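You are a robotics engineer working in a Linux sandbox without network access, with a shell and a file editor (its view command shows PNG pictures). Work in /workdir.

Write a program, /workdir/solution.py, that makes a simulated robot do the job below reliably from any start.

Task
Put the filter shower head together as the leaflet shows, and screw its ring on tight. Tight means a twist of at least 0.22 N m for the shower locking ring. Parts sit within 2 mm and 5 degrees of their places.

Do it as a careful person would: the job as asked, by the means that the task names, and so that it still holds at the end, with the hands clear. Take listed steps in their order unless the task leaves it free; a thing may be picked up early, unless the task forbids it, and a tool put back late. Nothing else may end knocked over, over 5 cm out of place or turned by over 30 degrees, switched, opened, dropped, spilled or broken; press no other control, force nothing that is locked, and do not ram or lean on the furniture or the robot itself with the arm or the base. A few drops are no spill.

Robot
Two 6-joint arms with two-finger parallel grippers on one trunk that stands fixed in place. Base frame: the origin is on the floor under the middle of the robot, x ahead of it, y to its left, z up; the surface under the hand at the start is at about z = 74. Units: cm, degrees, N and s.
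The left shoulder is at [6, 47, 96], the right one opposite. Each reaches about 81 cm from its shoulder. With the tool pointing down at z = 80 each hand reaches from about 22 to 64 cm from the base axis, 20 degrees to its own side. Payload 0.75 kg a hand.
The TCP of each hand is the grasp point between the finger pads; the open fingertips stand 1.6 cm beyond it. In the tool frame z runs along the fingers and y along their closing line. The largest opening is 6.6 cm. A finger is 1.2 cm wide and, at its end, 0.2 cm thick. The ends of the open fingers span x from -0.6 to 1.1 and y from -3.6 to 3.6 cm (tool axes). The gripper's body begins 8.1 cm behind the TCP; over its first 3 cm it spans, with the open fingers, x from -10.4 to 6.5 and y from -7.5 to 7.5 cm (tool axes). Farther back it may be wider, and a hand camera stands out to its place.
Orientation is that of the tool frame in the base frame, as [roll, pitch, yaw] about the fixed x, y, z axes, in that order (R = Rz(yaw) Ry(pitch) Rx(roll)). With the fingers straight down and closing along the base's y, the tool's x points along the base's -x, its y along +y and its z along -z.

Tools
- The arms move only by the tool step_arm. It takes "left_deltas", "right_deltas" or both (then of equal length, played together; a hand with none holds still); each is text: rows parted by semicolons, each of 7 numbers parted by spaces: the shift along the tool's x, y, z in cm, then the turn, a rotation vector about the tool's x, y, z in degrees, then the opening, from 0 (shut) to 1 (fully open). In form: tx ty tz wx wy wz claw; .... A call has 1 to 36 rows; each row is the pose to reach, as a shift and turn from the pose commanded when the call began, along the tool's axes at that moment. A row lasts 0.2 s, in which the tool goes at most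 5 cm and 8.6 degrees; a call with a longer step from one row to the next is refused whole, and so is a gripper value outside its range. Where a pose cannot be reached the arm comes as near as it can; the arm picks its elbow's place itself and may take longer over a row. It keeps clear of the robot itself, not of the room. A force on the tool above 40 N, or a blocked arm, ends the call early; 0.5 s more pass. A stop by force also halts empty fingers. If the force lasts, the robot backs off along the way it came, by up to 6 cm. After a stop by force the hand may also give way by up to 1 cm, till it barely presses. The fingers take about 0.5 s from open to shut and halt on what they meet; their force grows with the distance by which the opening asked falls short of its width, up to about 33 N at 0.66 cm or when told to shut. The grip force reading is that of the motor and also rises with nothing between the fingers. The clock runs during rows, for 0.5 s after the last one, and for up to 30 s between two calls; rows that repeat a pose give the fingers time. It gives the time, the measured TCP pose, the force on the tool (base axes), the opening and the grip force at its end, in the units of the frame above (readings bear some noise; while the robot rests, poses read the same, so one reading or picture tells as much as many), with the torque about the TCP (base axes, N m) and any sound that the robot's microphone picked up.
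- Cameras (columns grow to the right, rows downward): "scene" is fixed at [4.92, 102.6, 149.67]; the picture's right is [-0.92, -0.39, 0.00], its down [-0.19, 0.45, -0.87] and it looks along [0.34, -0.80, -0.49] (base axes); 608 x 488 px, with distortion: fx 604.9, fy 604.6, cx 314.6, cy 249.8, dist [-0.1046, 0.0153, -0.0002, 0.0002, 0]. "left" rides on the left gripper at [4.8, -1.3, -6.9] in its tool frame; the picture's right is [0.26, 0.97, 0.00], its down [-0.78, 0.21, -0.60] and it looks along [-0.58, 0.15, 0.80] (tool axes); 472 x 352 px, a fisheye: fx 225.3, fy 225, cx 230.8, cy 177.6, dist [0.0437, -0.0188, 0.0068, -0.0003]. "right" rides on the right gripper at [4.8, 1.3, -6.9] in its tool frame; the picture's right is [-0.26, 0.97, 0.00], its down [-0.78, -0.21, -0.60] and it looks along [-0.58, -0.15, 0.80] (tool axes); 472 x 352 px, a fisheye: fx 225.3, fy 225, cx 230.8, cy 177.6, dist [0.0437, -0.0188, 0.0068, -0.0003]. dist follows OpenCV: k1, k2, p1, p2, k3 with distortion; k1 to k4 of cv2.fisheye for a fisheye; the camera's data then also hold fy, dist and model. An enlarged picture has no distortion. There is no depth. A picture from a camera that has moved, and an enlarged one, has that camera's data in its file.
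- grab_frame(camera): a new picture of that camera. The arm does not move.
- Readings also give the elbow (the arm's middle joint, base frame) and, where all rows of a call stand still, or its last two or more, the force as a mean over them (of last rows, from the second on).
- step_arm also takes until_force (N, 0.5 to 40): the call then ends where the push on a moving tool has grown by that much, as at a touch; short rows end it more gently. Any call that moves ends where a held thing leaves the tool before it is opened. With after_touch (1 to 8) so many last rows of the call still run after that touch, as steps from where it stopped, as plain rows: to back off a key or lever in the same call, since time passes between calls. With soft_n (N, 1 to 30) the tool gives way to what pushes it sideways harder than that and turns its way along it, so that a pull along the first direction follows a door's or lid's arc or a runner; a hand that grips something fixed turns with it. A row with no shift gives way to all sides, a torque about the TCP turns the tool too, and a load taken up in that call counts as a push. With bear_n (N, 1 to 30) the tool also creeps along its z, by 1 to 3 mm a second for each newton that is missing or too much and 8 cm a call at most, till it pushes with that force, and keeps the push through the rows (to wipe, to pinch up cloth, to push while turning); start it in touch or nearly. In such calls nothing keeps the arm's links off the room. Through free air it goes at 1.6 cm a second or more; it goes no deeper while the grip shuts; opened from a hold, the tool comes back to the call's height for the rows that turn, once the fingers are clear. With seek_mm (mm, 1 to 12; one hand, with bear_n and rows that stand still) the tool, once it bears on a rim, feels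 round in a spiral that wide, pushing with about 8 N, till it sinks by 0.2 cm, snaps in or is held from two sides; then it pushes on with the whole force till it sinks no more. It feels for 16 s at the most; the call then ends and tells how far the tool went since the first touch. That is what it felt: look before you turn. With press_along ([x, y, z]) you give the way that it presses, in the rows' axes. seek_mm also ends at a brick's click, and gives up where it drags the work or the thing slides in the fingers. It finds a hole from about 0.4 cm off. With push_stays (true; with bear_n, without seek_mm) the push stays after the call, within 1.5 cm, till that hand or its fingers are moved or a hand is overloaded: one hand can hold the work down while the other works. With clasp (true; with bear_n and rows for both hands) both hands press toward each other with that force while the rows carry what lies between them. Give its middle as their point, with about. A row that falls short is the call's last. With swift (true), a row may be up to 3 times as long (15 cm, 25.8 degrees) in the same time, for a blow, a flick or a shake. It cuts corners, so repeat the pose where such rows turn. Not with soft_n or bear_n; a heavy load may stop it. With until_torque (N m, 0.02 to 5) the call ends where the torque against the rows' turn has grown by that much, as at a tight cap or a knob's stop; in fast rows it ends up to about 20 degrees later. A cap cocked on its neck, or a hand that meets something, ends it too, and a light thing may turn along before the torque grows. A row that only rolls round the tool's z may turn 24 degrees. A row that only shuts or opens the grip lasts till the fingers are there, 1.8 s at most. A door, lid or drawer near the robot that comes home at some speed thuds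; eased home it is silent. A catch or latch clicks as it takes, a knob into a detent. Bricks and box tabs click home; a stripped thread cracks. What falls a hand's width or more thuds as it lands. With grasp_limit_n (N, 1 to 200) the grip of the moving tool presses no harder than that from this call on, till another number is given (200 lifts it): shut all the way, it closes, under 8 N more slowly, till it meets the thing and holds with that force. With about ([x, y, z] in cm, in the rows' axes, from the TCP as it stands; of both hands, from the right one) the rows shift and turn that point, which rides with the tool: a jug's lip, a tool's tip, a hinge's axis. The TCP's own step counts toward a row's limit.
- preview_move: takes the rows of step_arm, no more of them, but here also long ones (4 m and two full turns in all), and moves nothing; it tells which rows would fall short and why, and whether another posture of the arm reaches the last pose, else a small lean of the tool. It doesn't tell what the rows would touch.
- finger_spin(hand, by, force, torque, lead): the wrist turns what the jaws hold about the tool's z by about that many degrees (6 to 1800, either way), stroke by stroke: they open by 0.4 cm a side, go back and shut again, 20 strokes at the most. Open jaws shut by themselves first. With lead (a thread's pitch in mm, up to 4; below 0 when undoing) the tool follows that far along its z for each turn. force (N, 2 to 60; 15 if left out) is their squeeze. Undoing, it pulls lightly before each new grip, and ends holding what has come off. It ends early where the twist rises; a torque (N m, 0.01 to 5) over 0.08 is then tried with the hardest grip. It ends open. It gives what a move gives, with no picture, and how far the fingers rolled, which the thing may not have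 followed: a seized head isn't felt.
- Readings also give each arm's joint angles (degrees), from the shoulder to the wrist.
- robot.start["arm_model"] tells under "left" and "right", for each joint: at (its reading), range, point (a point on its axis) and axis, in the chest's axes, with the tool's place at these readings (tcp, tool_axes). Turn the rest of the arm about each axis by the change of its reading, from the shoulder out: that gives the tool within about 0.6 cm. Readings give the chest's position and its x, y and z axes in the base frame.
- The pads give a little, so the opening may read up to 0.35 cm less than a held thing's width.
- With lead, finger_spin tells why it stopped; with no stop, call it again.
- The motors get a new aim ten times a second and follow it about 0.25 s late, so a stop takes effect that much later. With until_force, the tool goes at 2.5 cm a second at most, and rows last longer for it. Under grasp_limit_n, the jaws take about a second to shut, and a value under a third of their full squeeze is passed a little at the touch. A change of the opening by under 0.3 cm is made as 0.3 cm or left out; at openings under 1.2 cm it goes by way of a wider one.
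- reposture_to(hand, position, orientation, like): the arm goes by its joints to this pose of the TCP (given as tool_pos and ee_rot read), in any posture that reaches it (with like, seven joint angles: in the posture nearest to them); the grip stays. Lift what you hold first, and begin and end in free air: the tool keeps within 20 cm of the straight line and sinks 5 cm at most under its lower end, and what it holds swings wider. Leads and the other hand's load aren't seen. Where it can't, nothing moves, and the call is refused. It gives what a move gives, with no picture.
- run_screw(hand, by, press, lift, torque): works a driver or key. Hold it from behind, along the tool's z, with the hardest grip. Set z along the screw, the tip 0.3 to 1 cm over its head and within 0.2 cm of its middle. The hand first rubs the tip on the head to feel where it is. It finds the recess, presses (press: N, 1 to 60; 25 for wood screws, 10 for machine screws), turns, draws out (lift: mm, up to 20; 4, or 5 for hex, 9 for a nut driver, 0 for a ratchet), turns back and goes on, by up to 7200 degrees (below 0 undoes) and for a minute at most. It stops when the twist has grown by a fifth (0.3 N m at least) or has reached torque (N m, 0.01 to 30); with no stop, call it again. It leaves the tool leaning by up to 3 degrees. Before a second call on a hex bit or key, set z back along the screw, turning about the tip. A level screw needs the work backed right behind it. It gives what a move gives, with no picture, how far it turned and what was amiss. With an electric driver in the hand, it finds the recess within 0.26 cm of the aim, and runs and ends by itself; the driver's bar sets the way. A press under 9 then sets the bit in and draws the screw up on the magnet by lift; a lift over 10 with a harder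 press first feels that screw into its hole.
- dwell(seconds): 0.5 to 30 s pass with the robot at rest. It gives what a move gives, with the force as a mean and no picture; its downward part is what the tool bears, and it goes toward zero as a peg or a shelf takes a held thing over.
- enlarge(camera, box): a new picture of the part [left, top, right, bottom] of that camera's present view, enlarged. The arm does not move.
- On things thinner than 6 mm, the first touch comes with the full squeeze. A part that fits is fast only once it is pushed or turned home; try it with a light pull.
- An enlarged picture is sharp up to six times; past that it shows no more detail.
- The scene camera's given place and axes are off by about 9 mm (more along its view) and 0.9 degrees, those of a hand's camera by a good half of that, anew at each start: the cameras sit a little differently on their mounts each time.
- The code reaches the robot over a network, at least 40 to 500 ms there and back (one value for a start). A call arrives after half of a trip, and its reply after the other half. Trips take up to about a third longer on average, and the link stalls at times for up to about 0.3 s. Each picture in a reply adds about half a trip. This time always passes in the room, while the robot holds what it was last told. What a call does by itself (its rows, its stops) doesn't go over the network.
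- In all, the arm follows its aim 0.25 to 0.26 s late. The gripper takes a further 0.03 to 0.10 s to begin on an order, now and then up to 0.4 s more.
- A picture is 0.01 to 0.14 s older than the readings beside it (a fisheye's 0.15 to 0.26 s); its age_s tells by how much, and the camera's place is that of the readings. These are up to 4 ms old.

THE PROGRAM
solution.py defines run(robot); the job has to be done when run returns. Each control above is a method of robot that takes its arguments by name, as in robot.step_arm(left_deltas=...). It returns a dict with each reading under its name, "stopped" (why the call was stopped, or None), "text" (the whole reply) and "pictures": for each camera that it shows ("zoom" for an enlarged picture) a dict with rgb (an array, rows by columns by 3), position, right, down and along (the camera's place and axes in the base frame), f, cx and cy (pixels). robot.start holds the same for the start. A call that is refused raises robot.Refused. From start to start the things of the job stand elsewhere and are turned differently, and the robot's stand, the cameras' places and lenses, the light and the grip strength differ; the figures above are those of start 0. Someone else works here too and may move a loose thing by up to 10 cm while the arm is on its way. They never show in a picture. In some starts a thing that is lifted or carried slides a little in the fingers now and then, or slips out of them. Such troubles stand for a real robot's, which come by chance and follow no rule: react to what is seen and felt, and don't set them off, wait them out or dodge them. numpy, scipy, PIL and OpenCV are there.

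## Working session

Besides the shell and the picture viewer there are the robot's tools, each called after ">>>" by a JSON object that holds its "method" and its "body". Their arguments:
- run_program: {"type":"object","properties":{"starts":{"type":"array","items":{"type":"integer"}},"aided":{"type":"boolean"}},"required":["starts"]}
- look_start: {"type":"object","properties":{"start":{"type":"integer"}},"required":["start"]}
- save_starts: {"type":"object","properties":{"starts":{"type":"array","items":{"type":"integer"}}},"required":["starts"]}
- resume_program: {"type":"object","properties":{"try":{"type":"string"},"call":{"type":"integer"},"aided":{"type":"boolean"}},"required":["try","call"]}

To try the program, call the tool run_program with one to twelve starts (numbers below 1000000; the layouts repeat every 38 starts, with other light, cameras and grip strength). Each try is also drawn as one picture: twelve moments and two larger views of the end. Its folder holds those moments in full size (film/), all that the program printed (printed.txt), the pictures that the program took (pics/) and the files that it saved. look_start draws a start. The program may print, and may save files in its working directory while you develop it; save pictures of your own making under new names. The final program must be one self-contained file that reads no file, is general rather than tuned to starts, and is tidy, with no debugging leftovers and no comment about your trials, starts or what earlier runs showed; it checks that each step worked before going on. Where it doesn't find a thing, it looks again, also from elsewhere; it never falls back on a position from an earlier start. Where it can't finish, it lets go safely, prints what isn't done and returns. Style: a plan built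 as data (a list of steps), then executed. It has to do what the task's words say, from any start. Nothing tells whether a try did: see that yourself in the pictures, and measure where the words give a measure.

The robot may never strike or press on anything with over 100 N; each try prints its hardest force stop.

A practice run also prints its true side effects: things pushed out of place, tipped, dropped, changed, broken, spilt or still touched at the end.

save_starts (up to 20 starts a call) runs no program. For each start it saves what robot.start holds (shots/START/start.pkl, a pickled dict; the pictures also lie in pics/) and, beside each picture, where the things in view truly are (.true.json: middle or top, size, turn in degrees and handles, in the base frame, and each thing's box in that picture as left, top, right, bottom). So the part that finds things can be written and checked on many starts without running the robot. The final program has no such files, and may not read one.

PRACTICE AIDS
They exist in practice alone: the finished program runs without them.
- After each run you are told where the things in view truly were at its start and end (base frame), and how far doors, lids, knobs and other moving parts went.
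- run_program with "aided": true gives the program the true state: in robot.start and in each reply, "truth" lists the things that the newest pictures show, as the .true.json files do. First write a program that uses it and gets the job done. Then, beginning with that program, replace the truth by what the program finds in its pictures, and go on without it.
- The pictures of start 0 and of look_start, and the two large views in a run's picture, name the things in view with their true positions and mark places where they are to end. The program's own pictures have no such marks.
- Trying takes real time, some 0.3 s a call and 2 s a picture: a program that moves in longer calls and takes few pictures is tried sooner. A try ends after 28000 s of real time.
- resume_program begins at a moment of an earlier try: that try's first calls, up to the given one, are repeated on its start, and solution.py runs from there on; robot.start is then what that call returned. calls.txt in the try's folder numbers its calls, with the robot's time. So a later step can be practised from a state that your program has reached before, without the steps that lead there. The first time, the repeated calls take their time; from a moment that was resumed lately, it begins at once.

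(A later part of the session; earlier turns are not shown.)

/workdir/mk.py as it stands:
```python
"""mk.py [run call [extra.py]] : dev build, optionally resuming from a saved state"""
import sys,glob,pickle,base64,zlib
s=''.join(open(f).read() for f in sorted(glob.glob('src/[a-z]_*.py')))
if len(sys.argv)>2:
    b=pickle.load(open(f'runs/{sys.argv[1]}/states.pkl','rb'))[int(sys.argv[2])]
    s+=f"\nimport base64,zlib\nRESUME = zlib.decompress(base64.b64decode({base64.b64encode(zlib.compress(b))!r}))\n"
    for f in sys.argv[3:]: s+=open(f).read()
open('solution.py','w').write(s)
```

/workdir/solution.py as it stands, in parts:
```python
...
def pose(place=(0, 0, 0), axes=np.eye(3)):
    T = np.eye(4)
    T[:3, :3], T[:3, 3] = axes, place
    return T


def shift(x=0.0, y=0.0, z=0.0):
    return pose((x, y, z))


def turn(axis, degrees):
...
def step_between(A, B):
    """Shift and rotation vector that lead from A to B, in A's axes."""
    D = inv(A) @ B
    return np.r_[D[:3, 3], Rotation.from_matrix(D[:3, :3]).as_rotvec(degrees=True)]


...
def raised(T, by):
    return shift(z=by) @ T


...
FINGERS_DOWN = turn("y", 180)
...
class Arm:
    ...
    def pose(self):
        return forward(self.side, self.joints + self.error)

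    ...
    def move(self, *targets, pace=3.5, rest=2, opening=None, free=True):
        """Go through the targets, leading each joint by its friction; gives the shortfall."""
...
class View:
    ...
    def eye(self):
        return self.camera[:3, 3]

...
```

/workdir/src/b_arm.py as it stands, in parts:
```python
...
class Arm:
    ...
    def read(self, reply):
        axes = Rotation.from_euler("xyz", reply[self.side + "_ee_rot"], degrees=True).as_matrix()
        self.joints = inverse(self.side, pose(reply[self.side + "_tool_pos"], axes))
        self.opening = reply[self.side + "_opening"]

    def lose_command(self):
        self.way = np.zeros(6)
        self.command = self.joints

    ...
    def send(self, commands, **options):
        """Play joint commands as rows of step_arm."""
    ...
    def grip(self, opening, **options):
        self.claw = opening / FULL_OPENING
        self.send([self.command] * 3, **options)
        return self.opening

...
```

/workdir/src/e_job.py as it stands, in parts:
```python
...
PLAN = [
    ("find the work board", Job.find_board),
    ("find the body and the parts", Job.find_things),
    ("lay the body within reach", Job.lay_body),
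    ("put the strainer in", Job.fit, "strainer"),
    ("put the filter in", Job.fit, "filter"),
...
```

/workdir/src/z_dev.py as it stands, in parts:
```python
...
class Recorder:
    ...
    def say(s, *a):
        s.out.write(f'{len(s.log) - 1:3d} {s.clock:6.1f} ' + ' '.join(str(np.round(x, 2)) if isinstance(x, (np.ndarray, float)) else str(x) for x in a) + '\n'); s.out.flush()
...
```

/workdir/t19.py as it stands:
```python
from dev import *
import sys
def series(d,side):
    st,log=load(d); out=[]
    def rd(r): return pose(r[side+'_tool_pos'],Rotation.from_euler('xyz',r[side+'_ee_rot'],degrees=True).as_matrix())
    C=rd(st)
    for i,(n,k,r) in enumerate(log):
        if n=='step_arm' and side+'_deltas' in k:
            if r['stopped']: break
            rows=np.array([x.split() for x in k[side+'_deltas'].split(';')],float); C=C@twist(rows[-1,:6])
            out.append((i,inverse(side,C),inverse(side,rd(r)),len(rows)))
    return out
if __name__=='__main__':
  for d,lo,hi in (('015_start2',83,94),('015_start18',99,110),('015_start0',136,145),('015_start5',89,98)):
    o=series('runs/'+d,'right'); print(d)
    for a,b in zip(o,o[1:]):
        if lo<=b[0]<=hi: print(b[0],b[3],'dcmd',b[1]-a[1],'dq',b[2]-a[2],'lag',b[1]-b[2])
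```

```bash
cd /workdir; cat > t20.py <<'E'
from t19 import *
import glob
R=[]
for d in sorted(glob.glob('runs/01[2-5]_*')):
    for side in ('left','right'):
        try: o=series(d,side)
        except Exception as e: continue
        for z,a,b in zip(o,o[1:],o[2:]):
            dc=b[1]-a[1]; dq=b[2]-a[2]
            if abs(dc[:3]).max()<0.02 and abs(dc[3:]).max()>0.05: R.append(np.r_[dc[3:5],dq[:5],(a[1]-z[1])[1:5]])
R=np.array(R); R=R[np.argsort(R[:,1])]; print(len(R))
for r in R[::max(1,len(R)//70)]: print('cmd',r[:2],'dq',r[2:7],'prev cmd',r[7:])
E
python3 t20.py
```

```text
82
cmd [ 0.35 -0.97] dq [-0.03  0.17 -0.13 -0.06 -0.44] prev cmd [ 0.28 -0.89 -0.61  0.53]
cmd [-0.5  -0.86] dq [-0.07  0.03 -0.08  0.11 -0.35] prev cmd [ 0.01 -1.17  0.79  1.54]
cmd [-0.31 -0.79] dq [-0.02  0.09  0.12 -0.11 -0.31] prev cmd [-0.    0.    0.36  1.  ]
cmd [-0.14 -0.74] dq [-0.02 -0.01  0.    0.   -0.09] prev cmd [-0.    0.   -0.38  0.69]
cmd [ 0.86 -0.71] dq [-0.07  0.3  -0.54  0.84 -0.05] prev cmd [ 0.41 -1.16 -0.48  1.15]
cmd [ 0.13 -0.68] dq [-0.02 -0.07 -0.49  0.16 -0.16] prev cmd [-0.29 -0.96  0.41  0.52]
cmd [-0.44 -0.68] dq [ 0.01  0.16 -0.32 -0.2   0.17] prev cmd [-0.   -0.    0.57  0.27]
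cmd [-0.27 -0.58] dq [ 0.11  0.23 -0.38 -0.32 -0.45] prev cmd [ 3.66 -2.05 -0.   -1.09]
cmd [-0.95 -0.57] dq [-0.06  0.26  0.01 -0.47 -0.15] prev cmd [ 3.12  0.93  0.07 -3.18]
cmd [ 0.37 -0.56] dq [ 0.03 -0.03  0.06  0.   -0.13] prev cmd [ 0.   -0.   -0.38  0.27]
cmd [-0.1  -0.54] dq [-0.04 -0.02 -0.06 -0.07 -0.62] prev cmd [-2.22 -0.9  -0.1   0.  ]
cmd [-0.18 -0.52] dq [-0.03  0.07  0.01  0.    0.02] prev cmd [ 0.28  0.   -0.1   0.76]
cmd [ 0.77 -0.5 ] dq [ 0.02  0.03 -0.09  0.14  0.08] prev cmd [-0.    0.   -0.41  0.82]
cmd [ 0.34 -0.47] dq [ 0.05  0.02 -0.01 -0.01 -0.51] prev cmd [ 0.   -0.   -0.31 -0.79]
cmd [-0.05 -0.44] dq [ 0.    0.46 -0.31  0.03  0.14] prev cmd [ 1.82  2.38 -0.29 -3.88]
cmd [ 0.   -0.44] dq [-0.01  0.43 -0.39 -0.01  0.06] prev cmd [ 1.6   1.87 -0.5  -3.31]
cmd [ 0.51 -0.43] dq [ 0.04  0.06 -0.1   0.18 -0.18] prev cmd [ 4.22 -3.72 -0.7  -0.11]
cmd [-0.09 -0.42] dq [ 0.02  0.16  0.31 -0.25 -1.26] prev cmd [ 2.84  0.9  -0.54 -3.23]
cmd [ 0.39 -0.42] dq [ 0.09  0.05  0.18 -0.11 -0.44] prev cmd [ 4.95  0.81 -0.65 -2.62]
cmd [-0.36 -0.42] dq [-0.08  0.03 -0.1  -0.01 -0.33] prev cmd [-0.34  0.25  0.28  0.01]
cmd [-0.45 -0.4 ] dq [ 0.    0.07 -0.08 -0.13 -0.49] prev cmd [ 3.37 -1.81  0.04 -1.49]
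cmd [-0.09 -0.26] dq [ 0.1   0.21 -0.11 -0.27  0.02] prev cmd [ 0.   -0.   -0.13 -0.16]
cmd [-0.08 -0.24] dq [-0.03 -0.05  0.14 -0.44 -0.24] prev cmd [ 0.   -0.   -0.18 -0.52]
cmd [-0.24 -0.23] dq [-0.02  0.    0.2  -0.22 -0.61] prev cmd [-0.    0.   -0.34 -0.19]
cmd [-0.1  -0.21] dq [ 0.04  0.   -0.05 -0.1  -0.06] prev cmd [-0.   -0.   -0.14 -0.74]
cmd [-0.32 -0.2 ] dq [-0.02  0.44 -0.89 -0.1   0.16] prev cmd [ 3.58 -2.41 -0.05 -1.  ]
cmd [ 0.96 -0.2 ] dq [ 0.04 -0.05  0.1   0.77 -0.3 ] prev cmd [ 0.46  0.04 -0.34 -0.23]
cmd [-0.21 -0.2 ] dq [ 0.06  0.02  0.08 -0.45 -0.49] prev cmd [ 0.   -0.   -0.2  -0.13]
cmd [ 0.69 -0.2 ] dq [ 0.01  0.09 -0.05  1.11 -0.35] prev cmd [ 0.   -0.   -0.08 -0.24]
cmd [-0.34 -0.19] dq [ 0.   -0.    0.05 -0.12 -0.04] prev cmd [ 4.13  1.83 -0.48 -3.58]
cmd [-0.31 -0.16] dq [-0.01  0.07  0.26 -0.46 -0.44] prev cmd [ 1.74  2.    0.   -3.68]
cmd [-0.13 -0.16] dq [ 0.01  0.1   0.1  -0.01 -0.06] prev cmd [ 0.61  4.37 -0.34 -4.72]
cmd [-0.44 -0.15] dq [-0.01  0.03 -0.07 -0.32  0.08] prev cmd [ 0.01  0.96  0.17 -0.6 ]
cmd [-0.2  -0.13] dq [ 0.    0.02  0.06 -0.   -0.07] prev cmd [ 5.11  0.3  -1.72 -2.46]
cmd [ 0.19 -0.11] dq [ 0.    0.09  0.13  0.22 -0.41] prev cmd [ 0.   -0.    0.17 -0.04]
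cmd [-0.15 -0.09] dq [ 0.01  0.34 -0.68 -0.18  0.02] prev cmd [ 0.41 -1.22 -0.1  -0.  ]
cmd [ 0.3  -0.06] dq [-0.01  0.01  0.08 -0.01  0.02] prev cmd [ 3.83  3.22  6.22 -6.1 ]
cmd [ 0.22 -0.05] dq [-0.    0.13 -0.22  0.11 -0.01] prev cmd [ 1.86 -1.04  0.07 -1.42]
cmd [-0.27 -0.05] dq [ 0.01 -0.04  0.   -0.01  0.03] prev cmd [-2.48  0.02 -0.46 -0.06]
cmd [ 0.17 -0.04] dq [-0.    0.01  0.09  0.   -0.1 ] prev cmd [ 0.29  0.36 -0.   -0.29]
cmd [-0.42 -0.  ] dq [-0.    0.03 -0.   -0.09 -0.04] prev cmd [-0.    0.    0.96 -0.2 ]
cmd [ 0.97 -0.  ] dq [ 0.01  0.03 -0.05  0.81 -0.42] prev cmd [ 2.75 -0.54 -0.44 -2.89]
cmd [-0.31 -0.  ] dq [ 0.01 -0.04 -0.02 -0.41  0.02] prev cmd [ 0.    0.   -0.27 -0.05]
cmd [0.37 0.  ] dq [-0.01  0.07 -0.13  0.    0.17] prev cmd [-0.    0.   -0.46  0.56]
cmd [0.47 0.  ] dq [ 0.01 -0.01 -0.    0.21  0.02] prev cmd [-0.16  1.44 -0.05 -0.31]
cmd [0.32 0.07] dq [ 0.01  0.01 -0.33  0.36  0.39] prev cmd [ 0.01 -0.96  0.73  0.83]
cmd [-0.41  0.17] dq [-0.02  0.11 -0.17 -0.33  0.67] prev cmd [-0.    0.   -0.01  0.95]
cmd [0.47 0.2 ] dq [0.01 0.06 0.04 0.15 0.18] prev cmd [-0.   -0.   -0.49  0.54]
cmd [0.57 0.27] dq [-0.02 -0.05  0.03  0.61  0.6 ] prev cmd [-0.    0.   -0.1   0.45]
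cmd [-0.38  0.27] dq [-0.01  0.04 -0.06 -0.23  0.51] prev cmd [ 0.   -0.    0.12  0.7 ]
cmd [0.64 0.31] dq [-0.06  0.01  0.01  0.72  0.22] prev cmd [ 0.28 -0.17 -0.01  0.65]
cmd [0.33 0.38] dq [ 0.   -0.02 -0.07  0.04  0.51] prev cmd [-0.    0.   -0.4   0.76]
cmd [-0.33  0.41] dq [-0.07 -0.06 -0.11 -0.32  0.32] prev cmd [-2.26 -1.25  0.02  1.02]
cmd [-0.1   0.45] dq [-0.    0.1  -0.2  -0.42  0.12] prev cmd [ 0.17 -0.45 -0.58  0.  ]
cmd [-0.55  0.46] dq [ 0.   -0.08  0.05 -0.21  0.33] prev cmd [-2.21 -1.05  0.4   0.63]
cmd [0.36 0.54] dq [-0.01  0.24 -0.05  0.29  0.53] prev cmd [ 2.55  0.89  0.01 -3.13]
cmd [-0.49  0.54] dq [ 0.   -0.08  0.07 -0.44 -0.03] prev cmd [-1.94 -0.62  0.37 -0.14]
cmd [-0.46  0.56] dq [-0.01 -0.02 -0.01 -0.33  0.63] prev cmd [ 0.25 -1.4   0.33  1.05]
cmd [-0.56  0.62] dq [-0.03 -0.12  0.45 -0.54 -0.26] prev cmd [-2.13  0.02  0.49 -0.82]
cmd [-0.3   0.62] dq [ 0.03 -0.01  0.48 -0.01 -0.08] prev cmd [ 0.    0.48  0.46 -0.33]
cmd [0.44 0.62] dq [-0.04 -0.06 -0.38  0.3   0.95] prev cmd [-2.09 -1.21 -0.4  -0.62]
cmd [0.4  0.63] dq [-0.02  0.06  0.3   0.45  0.01] prev cmd [ 2.1   1.85 -2.94 -3.6 ]
cmd [-0.77  0.64] dq [ 0.04 -0.14  0.14 -0.99  0.1 ] prev cmd [-0.24  0.12  0.35 -0.25]
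cmd [-0.3   0.65] dq [-0.    0.13  0.31 -0.35  0.15] prev cmd [ 2.08  0.98 -0.94 -2.72]
cmd [-0.58  0.65] dq [-0.    0.12  0.14 -0.44  0.47] prev cmd [ 1.47  3.17  0.6  -3.66]
cmd [-0.38  0.69] dq [ 0.09 -0.08  0.15 -0.23  0.32] prev cmd [-2.01  1.28  0.35 -0.46]
cmd [0.12 0.7 ] dq [-0.06  0.01  0.03  0.42 -0.12] prev cmd [-0.    0.    0.22 -0.05]
cmd [0.98 0.73] dq [0.01 0.02 0.08 1.03 0.18] prev cmd [ 3.57  0.8  -0.39 -4.  ]
cmd [-0.    0.74] dq [ 0.01 -0.01 -0.01 -0.08  0.73] prev cmd [-2.58  0.16  0.17 -0.17]
cmd [0.34 0.74] dq [ 0.07 -0.05  0.08 -0.24  0.1 ] prev cmd [-2.    0.49 -0.58 -0.15]
cmd [-0.35  0.76] dq [ 0.   -0.04  0.61 -0.38 -0.21] prev cmd [ 1.69  1.56 -1.86 -3.13]
cmd [-0.4   0.76] dq [ 0.03 -0.06 -0.04 -0.35  0.05] prev cmd [-2.3  -0.77  0.02 -0.61]
cmd [-0.41  0.82] dq [-0.04  0.03 -0.04 -0.58  0.7 ] prev cmd [ 0.   -0.    0.97 -0.  ]
cmd [0.98 0.87] dq [-0.05  0.08 -0.08  0.87  0.79] prev cmd [ 3.87 -0.14  2.86 -3.87]
cmd [-1.06  0.89] dq [ 0.02  0.06 -0.04 -0.84  0.59] prev cmd [ 3.91 -1.27  3.41 -3.24]
cmd [-0.16  0.92] dq [ 0.05  0.07  0.08 -0.22  0.45] prev cmd [ 0.   -0.   -0.32 -0.2 ]
cmd [-0.01  0.95] dq [ 0.02  0.02 -0.04  0.1   0.32] prev cmd [ 0.   -0.    0.86 -0.71]
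cmd [0.36 1.  ] dq [ 0.    0.08 -0.07  0.18  1.  ] prev cmd [ 2.66  0.6  -1.   -2.65]
cmd [-0.87  1.02] dq [-0.06 -0.03  0.34 -0.73  0.52] prev cmd [ 1.86  0.72  0.22 -3.1 ]
cmd [0.16 1.02] dq [-0.    0.03 -0.15  0.07  0.19] prev cmd [-1.97 -0.72  0.47 -0.1 ]
cmd [0.   1.07] dq [ 0.   -0.    0.03  0.07  0.58] prev cmd [ 0.   -0.   -0.15 -0.09]
cmd [0.   1.09] dq [ 0.03  0.1   0.01 -0.22  0.49] prev cmd [ 3.27 -2.06  0.   -1.16]
```

```bash
cd /workdir; sed -n '330,338p' runs/016_start5/calls.txt; cat > xs2.py <<'E'
def ringtruth(rec, arm):
    r = rec.enlarge(camera='right', box=[130,60,330,260])
    return [(t['centre'], t['yaw'], t['tilt']) for t in r['truth'] if 'ring' in t['name'] or 'body' in t['name']]
def screw(self):
    arm, rec = self.right, self.robot
    arm.read(rec.start if 'right_tool_pos' in rec.start else rec.dwell(seconds=0.5)); arm.lose_command(); arm.claw = 0
    def rep(tag):
        r = rec.log[-1][2]
        rec.say(tag, r['stopped'], arm.command[5], arm.joints[5], r['right_torque'], r['left_torque'], r['right_opening'], r['right_grip_force'], r.get('sound'), ringtruth(rec, arm))
    arm.grip(0, grasp_limit_n=30); rep('grip')
    for k in range(14):
        q = arm.command + (0, 0, 0, 0, 0, 2)
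        arm.send([q] * 3); rep('ROLL')
        print(rec.log[-2][2]['text'].split('\n')[-1][:100]) if 'sound' in rec.log[-2][2]['text'] else 0
PLAN[:] = [('screw', screw)]
E
python3 mk.py 016_start5 22 xs2.py
```

```text
330 572.2 s step_arm
331 572.6 s enlarge
332 575.9 s step_arm
333 576.3 s enlarge
334 579.4 s step_arm
335 579.8 s enlarge
336 581.7 s step_arm
337 583.2 s step_arm
338 584.7 s step_arm
```

>>> {"method": "resume_program", "body": {"try": "016_start5", "call": 334, "aided": true}}

```text
start 5: the program ran to its end; ended at 611 s after 30 calls; force stops 0; side effects: shower body is still touched; shower ring is still touched; picture: runs/017_start5/film.png
truly, at the start (base frame, cm): hand shower body middle [35.7, 18.5, 77.5], turned -84.0 degrees; mesh strainer middle [51.3, 7.7, 76.1], turned -174.0 degrees; bead filter middle [49.4, 22.0, 76.8], turned 169.0 degrees; shower seal middle [29.0, -21.2, 74.4], turned -73.0 degrees; spray plate middle [35.4, -8.5, 76.1], turned 166.0 degrees; shower locking ring middle [45.2, -2.9, 76.2], turned -79.0 degrees; green work board middle [39.8, 7.5, 74.6], turned -86.0 degrees; shower head leaflet middle [69.0, 5.2, 87.3], turned -94.0 degrees; boat funnel middle [39.5, 68.5, 76.2], turned -90.0 degrees
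truly, at the end (base frame, cm): hand shower body middle [33.0, 6.5, 77.5], turned -92.0 degrees; spray plate middle [32.7, -1.1, 80.6], turned 141.0 degrees; shower locking ring middle [32.7, -1.1, 79.7], turned -81.0 degrees; green work board middle [39.8, 7.5, 74.6], turned -86.0 degrees; shower head leaflet middle [69.0, 5.2, 87.3], turned -94.0 degrees
```

```bash
cd /workdir; cat runs/017_start5/printed.txt; cut -c1-230 runs/017_start5/trace.txt
```

```text
  0  580.9    grip right 0.0 -> 5.68 27.5
  1  580.9 grip None 52.13 51.82 [0.32, -0.09, -0.26] [0.2, -0.26, 0.17] 5.68 27.5 None [([33.0, 6.4, 77.5], -92.0, 0), ([32.8, -1.2, 79.7], -76.0, 0)]
  3  583.0 ROLL None 54.13 51.98 [0.43, -0.22, 0.21] [-0.01, -0.16, 0.06] 5.68 27.3 None [([33.0, 6.4, 77.5], -92.0, 0), ([32.7, -1.2, 79.8], -76.0, 0)]
  5  585.1 ROLL None 56.13 52.52 [-0.06, -0.03, 0.57] [0.17, -0.05, -0.03] 5.68 27.0 None [([32.9, 6.4, 77.5], -92.0, 0), ([32.6, -1.2, 79.8], -77.0, 0)]
  7  587.2 ROLL None 58.13 54.07 [0.38, 0.15, 0.7] [0.09, -0.04, -0.12] 5.68 27.2 None [([32.9, 6.4, 77.5], -93.0, 0), ([32.5, -1.1, 79.8], -78.0, 0)]
  9  589.3 ROLL None 60.13 55.5 [-0.37, 0.34, 0.78] [0.06, 0.02, -0.23] 5.68 27.4 None [([32.9, 6.5, 77.5], -93.0, 0), ([32.5, -1.1, 79.7], -80.0, 0)]
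 11  591.3 ROLL None 62.13 57.8 [-0.35, 0.31, 0.79] [0.0, 0.17, -0.32] 5.7 27.3 None [([32.9, 6.5, 77.5], -93.0, 0), ([32.5, -1.1, 79.7], -81.0, 0)]
 13  593.4 ROLL None 64.13 59.75 [0.36, -0.25, 0.78] [-0.07, 0.02, -0.28] 5.7 28.2 None [([32.9, 6.5, 77.5], -93.0, 0), ([32.5, -1.1, 79.7], -81.0, 0)]
 15  595.5 ROLL None 66.13 61.89 [-0.37, 0.19, 0.85] [-0.03, 0.18, -0.37] 5.73 28.2 None [([32.9, 6.5, 77.5], -93.0, 0), ([32.5, -1.1, 79.7], -81.0, 0)]
 17  597.6 ROLL None 68.13 65.2 [0.04, 0.09, 0.44] [0.03, 0.02, -0.18] 5.66 26.4 None [([32.9, 6.5, 77.5], -93.0, 0), ([32.6, -1.1, 79.7], -81.0, 0)]
 19  599.6 ROLL None 70.13 67.47 [0.08, 0.16, 0.31] [-0.01, 0.0, -0.15] 5.59 24.6 None [([33.0, 6.5, 77.5], -93.0, 0), ([32.6, -1.1, 79.7], -81.0, 0)]
 21  601.7 ROLL None 72.13 69.05 [-0.05, 0.17, 0.4] [-0.02, 0.09, -0.18] 5.57 24.2 None [([33.0, 6.5, 77.5], -92.0, 0), ([32.7, -1.1, 79.7], -81.0, 0)]
 23  603.8 ROLL None 74.13 71.15 [-0.33, 0.17, 0.46] [0.07, 0.1, -0.19] 5.54 23.4 None [([33.0, 6.5, 77.5], -92.0, 0), ([32.7, -1.1, 79.7], -81.0, 0)]
 25  605.9 ROLL None 76.13 72.6 [-0.06, 0.05, 0.53] [-0.01, 0.13, -0.17] 5.52 23.0 None [([33.0, 6.5, 77.5], -92.0, 0), ([32.7, -1.1, 79.7], -81.0, 0)]
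 27  607.9 ROLL None 78.13 73.96 [-0.37, 0.18, 0.68] [0.05, 0.17, -0.18] 5.52 23.6 None [([33.0, 6.5, 77.5], -92.0, 0), ([32.7, -1.1, 79.7], -81.0, 0)]
 29  610.0 ROLL None 80.13 75.96 [-0.42, 0.12, 0.75] [0.02, 0.13, -0.19] 5.52 22.8 None [([33.0, 6.5, 77.5], -92.0, 0), ([32.7, -1.1, 79.7], -81.0, 0)]
 29  610.0 DONE screw from call 0
```

```bash
cd /workdir; cat > xs3.py <<'E'
def exp(self):
    arm, rec = self.right, self.robot
    T = pose((34, -2, 84)) @ turn('z', 58) @ FINGERS_DOWN
    arm.move(raised(T, 10)); arm.move(T, rest=3)
    def seq(tag, rows, n):
        rec.say(tag); q0 = arm.joints; P0 = arm.pose
        for k in range(n):
            text = ';'.join(' '.join('%.4f' % v for v in [*r, 1]) for r in rows)
            arm.read(rec.step_arm(right_deltas=text)); rec.say('  ', arm.joints - q0, step_between(P0, arm.pose))
    w = lambda a: step_between(np.eye(4), shift(z=-20) @ turn('y', a) @ shift(z=20))
    seq('zero', [[0] * 6] * 2, 3)
    seq('x+', [[0.1, 0, 0, 0, 0, 0]] * 2, 10)
    seq('x-', [[-0.1, 0, 0, 0, 0, 0]] * 2, 14)
    seq('wrist+', [w(0.2)] * 2, 12)
    seq('wrist-', [w(-0.2)] * 2, 12)
    seq('pitch+', [[0, 0, 0, 0, 0.2, 0]] * 2, 12)
    seq('pitch-', [[0, 0, 0, 0, -0.2, 0]] * 2, 12)
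    seq('down', [[0, 0, 0.2, 0, 0, 0]] * 2, 14)
PLAN[:] = [('exp', exp)]
E
python3 mk.py; cat xs3.py >> solution.py
```

```text
(no output)
```

>>> {"method": "run_program", "body": {"starts": [5], "aided": true}}

```text
start 5: the program ran to its end; ended at 120 s after 91 calls; force stops 0; side effects: none; picture: runs/018_start5/film.png
truly, at the start (base frame, cm): hand shower body middle [35.7, 18.5, 77.5], turned -84.0 degrees; mesh strainer middle [51.3, 7.7, 76.1], turned -174.0 degrees; bead filter middle [49.4, 22.0, 76.8], turned 169.0 degrees; shower seal middle [29.0, -21.2, 74.4], turned -73.0 degrees; spray plate middle [35.4, -8.5, 76.1], turned 166.0 degrees; shower locking ring middle [45.2, -2.9, 76.2], turned -79.0 degrees; green work board middle [39.8, 7.5, 74.6], turned -86.0 degrees; shower head leaflet middle [69.0, 5.2, 87.3], turned -94.0 degrees; boat funnel middle [39.5, 68.5, 76.2], turned -90.0 degrees
truly, at the end (base frame, cm): hand shower body middle [35.7, 18.5, 77.5], turned -84.0 degrees; mesh strainer middle [51.3, 7.7, 76.1], turned -174.0 degrees; bead filter middle [49.4, 22.0, 76.8], turned 169.0 degrees; shower seal middle [29.0, -21.2, 74.4], turned -73.0 degrees; spray plate middle [35.4, -8.5, 76.1], turned 166.0 degrees; shower locking ring middle [45.2, -2.9, 76.2], turned -79.0 degrees; green work board middle [39.8, 7.5, 74.6], turned -86.0 degrees; shower head leaflet middle [69.0, 5.2, 87.3], turned -94.0 degrees; boat funnel middle [39.5, 68.5, 76.2], turned -90.0 degrees
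```

```bash
cd /workdir; cat runs/018_start5/printed.txt; cut -c12-130 runs/018_start5/trace.txt
```

```text
      move r [34. -2. 94.] miss [ 0.02 -0.22  0.2 ] q [58. 38. 56.  0. 86.  0.] 
      move r [34. -2. 84.] miss [0.05 0.17 0.14] q [58. 43. 67. -0. 70.  0.] 
zero
   [-0.02  0.06 -0.01 -0.    0.05 -0.02] [ 0.03 -0.02  0.05  0.    0.1  -0.  ]
   [-0.01  0.08  0.09 -0.   -0.07 -0.01] [ 0.04 -0.01  0.12  0.    0.1  -0.  ]
   [-0.02  0.14  0.06 -0.   -0.   -0.02] [ 0.06 -0.01  0.16  0.    0.2  -0.  ]
x+
   [-0.03  0.01  0.29 -0.   -0.2  -0.13] [ 0.09 -0.03  0.15  0.    0.1  -0.1 ]
   [-0.04 -0.04  0.68 -0.   -0.35 -0.14] [ 0.23 -0.04  0.3   0.    0.3  -0.1 ]
   [-0.04  0.02  1.17 -0.   -0.59 -0.14] [ 0.42 -0.04  0.59  0.    0.6  -0.1 ]
   [-0.09 -0.1   2.05 -0.01 -0.95 -0.19] [ 0.74 -0.09  0.91  0.    1.   -0.1 ]
   [-0.07 -0.05  2.14 -0.01 -0.89 -0.17] [ 0.82 -0.07  1.    0.    1.2  -0.1 ]
   [-0.1  -0.08  2.52 -0.01 -1.24 -0.2 ] [ 0.9  -0.09  1.16  0.    1.2  -0.1 ]
   [-0.11 -0.08  2.61 -0.01 -1.23 -0.21] [ 0.95 -0.1   1.2   0.    1.3  -0.1 ]
   [-0.15 -0.16  3.27 -0.01 -1.51 -0.25] [ 1.2  -0.14  1.44  0.    1.6  -0.1 ]
   [-0.17 -0.19  3.72 -0.01 -1.73 -0.27] [ 1.36 -0.16  1.63  0.    1.8  -0.1 ]
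   [-0.17 -0.19  4.06 -0.01 -1.97 -0.26] [ 1.47 -0.15  1.79  0.    1.9  -0.1 ]
x-
   [ 0.01 -0.   -0.04  0.    0.04  0.01] [-0.01  0.01 -0.02 -0.   -0.    0.  ]
   [ 0.01 -0.05 -0.05  0.    0.    0.01] [-0.04  0.01 -0.07 -0.   -0.1   0.  ]
   [ 0.  -0.  -0.8  0.   0.3 -0. ] [-0.33 -0.   -0.39 -0.   -0.5   0.  ]
   [ 0.04 -0.12 -0.76 -0.1   0.28  0.07] [-0.34 -0.   -0.48  0.1  -0.6   0.  ]
   [ 0.03 -0.12 -1.01 -0.1   0.53  0.07] [-0.38 -0.01 -0.61  0.1  -0.6   0.  ]
   [-0.02 -0.08 -1.67 -0.1   0.85  0.01] [-0.61 -0.06 -0.9   0.1  -0.9   0.  ]
   [-0.01 -0.07 -1.87 -0.1   0.95  0.02] [-0.68 -0.05 -0.99  0.1  -1.    0.  ]
   [-0.02 -0.07 -2.14 -0.1   1.    0.02] [-0.8  -0.05 -1.11  0.1  -1.2   0.  ]
   [-0.03 -0.02 -2.71 -0.1   1.32 -0.  ] [-0.97 -0.07 -1.35  0.1  -1.4   0.  ]
   [-0.02  0.06 -3.39 -0.1   1.53  0.01] [-1.24 -0.06 -1.62  0.1  -1.8   0.  ]
   [-0.04  0.15 -3.71 -0.1   1.75 -0.01] [-1.31 -0.08 -1.7   0.1  -1.8   0.  ]
   [-0.02  0.28 -3.8  -0.1   1.82  0.01] [-1.31 -0.06 -1.63  0.1  -1.7   0.  ]
   [-0.02  0.53 -4.14 -0.1   1.82  0.01] [-1.44 -0.06 -1.57  0.1  -1.8   0.  ]
   [-0.    0.86 -4.77 -0.09  2.11  0.03] [-1.6  -0.04 -1.58  0.1  -1.8   0.  ]
wrist+
   [-0.01 -0.02  0.02  0.   -0.1  -0.01] [-0.03 -0.01 -0.01 -0.   -0.1   0.  ]
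   [-0.01 -0.02  0.02  0.   -0.1  -0.01] [-0.03 -0.01 -0.01 -0.   -0.1   0.  ]
   [-0.03  0.   -0.   -0.21  0.4   0.04] [ 0.14 -0.1   0.    0.2   0.4  -0.  ]
   [-0.04  0.06 -0.11 -0.21  0.55  0.03] [ 0.15 -0.1   0.    0.2   0.5  -0.  ]
   [-0.03  0.04 -0.05 -0.21  0.51  0.03] [ 0.16 -0.1   0.01  0.2   0.5  -0.  ]
   [-0.06  0.05 -0.06 -0.01  1.11 -0.06] [ 0.37 -0.05  0.01  0.    1.1  -0.  ]
   [-0.06  0.02 -0.02 -0.01  1.2  -0.06] [ 0.41 -0.06  0.   -0.    1.2  -0.  ]
   [-0.06  0.02 -0.02 -0.01  1.2  -0.06] [ 0.41 -0.06  0.   -0.    1.2  -0.  ]
   [-0.05  0.11 -0.2  -0.01  1.38 -0.06] [ 0.4  -0.05  0.    0.    1.3  -0.  ]
   [-0.01  0.16 -0.24 -0.32  1.98  0.08] [ 0.6  -0.11  0.02  0.3   1.9  -0.01]
   [-0.    0.17 -0.27 -0.32  2.    0.09] [ 0.59 -0.11  0.02  0.3   1.9  -0.01]
   [ 0.01  0.17 -0.24 -0.32  1.97  0.1 ] [ 0.6  -0.1   0.03  0.3   1.9  -0.01]
wrist-
   [ 0.01  0.06 -0.07 -0.    0.11 -0.09] [ 0.01  0.    0.02  0.    0.1  -0.1 ]
   [-0.    0.11 -0.13 -0.01  0.32 -0.11] [ 0.07 -0.01  0.03  0.    0.3  -0.1 ]
   [-0.    0.08 -0.08 -0.01  0.2  -0.1 ] [ 0.04 -0.    0.03  0.    0.2  -0.1 ]
   [-0.    0.05 -0.24 -0.    0.19 -0.1 ] [-0.05 -0.01 -0.07  0.   -0.   -0.1 ]
   [ 0.    0.07 -0.28 -0.    0.11 -0.1 ] [-0.09 -0.   -0.07  0.   -0.1  -0.1 ]
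   [ 0.04  0.07 -0.23  0.11 -0.54  0.02] [-0.29  0.08 -0.05 -0.1  -0.7   0.01]
   [ 0.01  0.08 -0.22  0.21 -0.56 -0.05] [-0.29  0.08 -0.03 -0.2  -0.7   0.  ]
   [ 0.02  0.13 -0.29  0.21 -0.64 -0.04] [-0.35  0.09 -0.03 -0.2  -0.8   0.01]
   [-0.01  0.19 -0.39  0.21 -0.8  -0.07] [-0.44  0.06 -0.02 -0.2  -1.    0.01]
   [-0.    0.25 -0.48  0.21 -0.77 -0.06] [-0.47  0.07 -0.01 -0.2  -1.    0.01]
   [-0.01  0.24 -0.49  0.21 -0.86 -0.07] [-0.5   0.06 -0.02 -0.2  -1.1   0.01]
   [-0.02  0.22 -0.45  0.32 -1.47 -0.11] [-0.7   0.08 -0.03 -0.3  -1.7   0.01]
pitch+
   [-0.01 -0.    0.05 -0.   -0.04 -0.01] [ 0.01 -0.01  0.02  0.    0.   -0.  ]
   [ 0.    0.04 -0.29 -0.    0.45  0.  ] [ 0.02  0.   -0.11  0.    0.2  -0.  ]
   [ 0.01  0.08 -0.39 -0.    0.51  0.  ] [-0.01  0.   -0.12  0.    0.2  -0.  ]
   [ 0.    0.15 -0.48 -0.    0.73 -0.  ] [ 0.04  0.   -0.1   0.    0.4  -0.  ]
   [ 0.01  0.35 -0.78 -0.    1.03  0.  ] [ 0.03  0.01 -0.06 -0.    0.6  -0.  ]
   [ 0.01  0.53 -1.25 -0.    1.62  0.  ] [ 0.03  0.01 -0.13  0.    0.9  -0.  ]
   [ 0.    0.63 -1.33 -0.    1.8  -0.  ] [ 0.07  0.   -0.08 -0.    1.1  -0.  ]
   [-0.    0.65 -1.34 -0.    1.8  -0.01] [ 0.07 -0.01 -0.07  0.    1.1  -0.  ]
   [ 0.04  0.77 -1.71 -0.11  2.24  0.06] [ 0.06 -0.   -0.14  0.1   1.3  -0.01]
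   [ 0.04  1.04 -2.26 -0.11  2.82  0.06] [ 0.04  0.   -0.16  0.1   1.6  -0.01]
   [ 0.05  0.94 -2.03 -0.11  2.79  0.07] [ 0.12  0.01 -0.14  0.1   1.7  -0.01]
   [ 0.06  1.37 -2.79 -0.11  3.32  0.08] [ 0.01  0.02 -0.12  0.1   1.9  -0.01]
pitch-
   [ 0.    0.04 -0.1   0.    0.06  0.  ] [-0.02  0.   -0.01  0.   -0.    0.  ]
   [-0.    0.07 -0.17  0.    0.1  -0.  ] [-0.04 -0.   -0.02  0.   -0.    0.  ]
   [-0.    0.09  0.28 -0.   -0.57  0.  ] [-0.05  0.    0.23  0.   -0.2   0.  ]
   [-0.    0.06  0.38 -0.   -0.64 -0.  ] [-0.03 -0.    0.25 -0.   -0.2   0.  ]
   [-0.    0.14  0.66 -0.   -0.9   0.  ] [ 0.04  0.    0.46  0.   -0.1   0.  ]
   [-0.01  0.13  0.7  -0.   -0.93 -0.  ] [ 0.04 -0.    0.47  0.   -0.1   0.  ]
   [ 0.01  0.04  1.56 -0.01 -2.01 -0.08] [ 0.08  0.01  0.82  0.   -0.4  -0.1 ]
   [ 0.01  0.04  1.56 -0.01 -2.01 -0.08] [ 0.08  0.01  0.82  0.   -0.4  -0.1 ]
   [-0.01  0.02  1.83 -0.01 -2.45 -0.09] [ 0.06 -0.    0.93  0.   -0.6  -0.1 ]
   [-0.01 -0.    2.13 -0.01 -2.83 -0.09] [ 0.08 -0.    1.06  0.   -0.7  -0.1 ]
   [-0.01  0.03  2.08 -0.01 -2.72 -0.09] [ 0.1  -0.    1.08  0.   -0.6  -0.1 ]
   [-0.01  0.    2.14 -0.01 -2.74 -0.09] [ 0.11 -0.    1.08  0.   -0.6  -0.1 ]
down
   [ 0.03 -0.08  0.3   0.   -0.32  0.03] [ 0.03  0.03  0.07 -0.   -0.1   0.  ]
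   [ 0.05 -0.09  0.28  0.   -0.3   0.05] [ 0.02  0.04  0.06 -0.   -0.1   0.  ]
   [ 0.02 -0.06  0.47  0.   -1.11  0.03] [-0.16  0.02  0.17 -0.   -0.7   0.  ]
   [ 0.02 -0.08  0.58  0.   -1.3   0.03] [-0.17  0.02  0.21  0.   -0.8   0.  ]
   [ 0.   -0.08  0.89  0.   -1.71  0.01] [-0.15  0.01  0.36 -0.   -0.9   0.  ]
   [ 0.01 -0.07  1.16  0.   -2.09  0.02] [-0.14  0.01  0.51 -0.   -1.    0.01]
   [ 0.   -0.07  1.2   0.   -2.13  0.01] [-0.14  0.    0.53  0.   -1.    0.01]
   [-0.   -0.12  1.34  0.   -2.51  0.01] [-0.21  0.    0.54 -0.   -1.3   0.01]
   [-0.    0.    1.28  0.   -2.68  0.01] [-0.27  0.    0.63 -0.   -1.4   0.01]
   [-0.01 -0.08  1.57  0.   -3.18  0.  ] [-0.31 -0.01  0.69  0.   -1.7   0.01]
   [-0.01 -0.04  1.58  0.   -3.34  0.  ] [-0.35 -0.01  0.74 -0.   -1.8   0.01]
   [-0.    0.02  1.71  0.   -3.54  0.02] [-0.34  0.    0.86  0.   -1.8   0.01]
   [-0.03  0.33  1.72  0.   -3.75 -0.01] [-0.34 -0.02  1.15 -0.   -1.7   0.01]
   [-0.02  0.52  1.9   0.   -4.02  0.  ] [-0.3  -0.01  1.41 -0.   -1.6   0.01]
DONE exp from call 0
```

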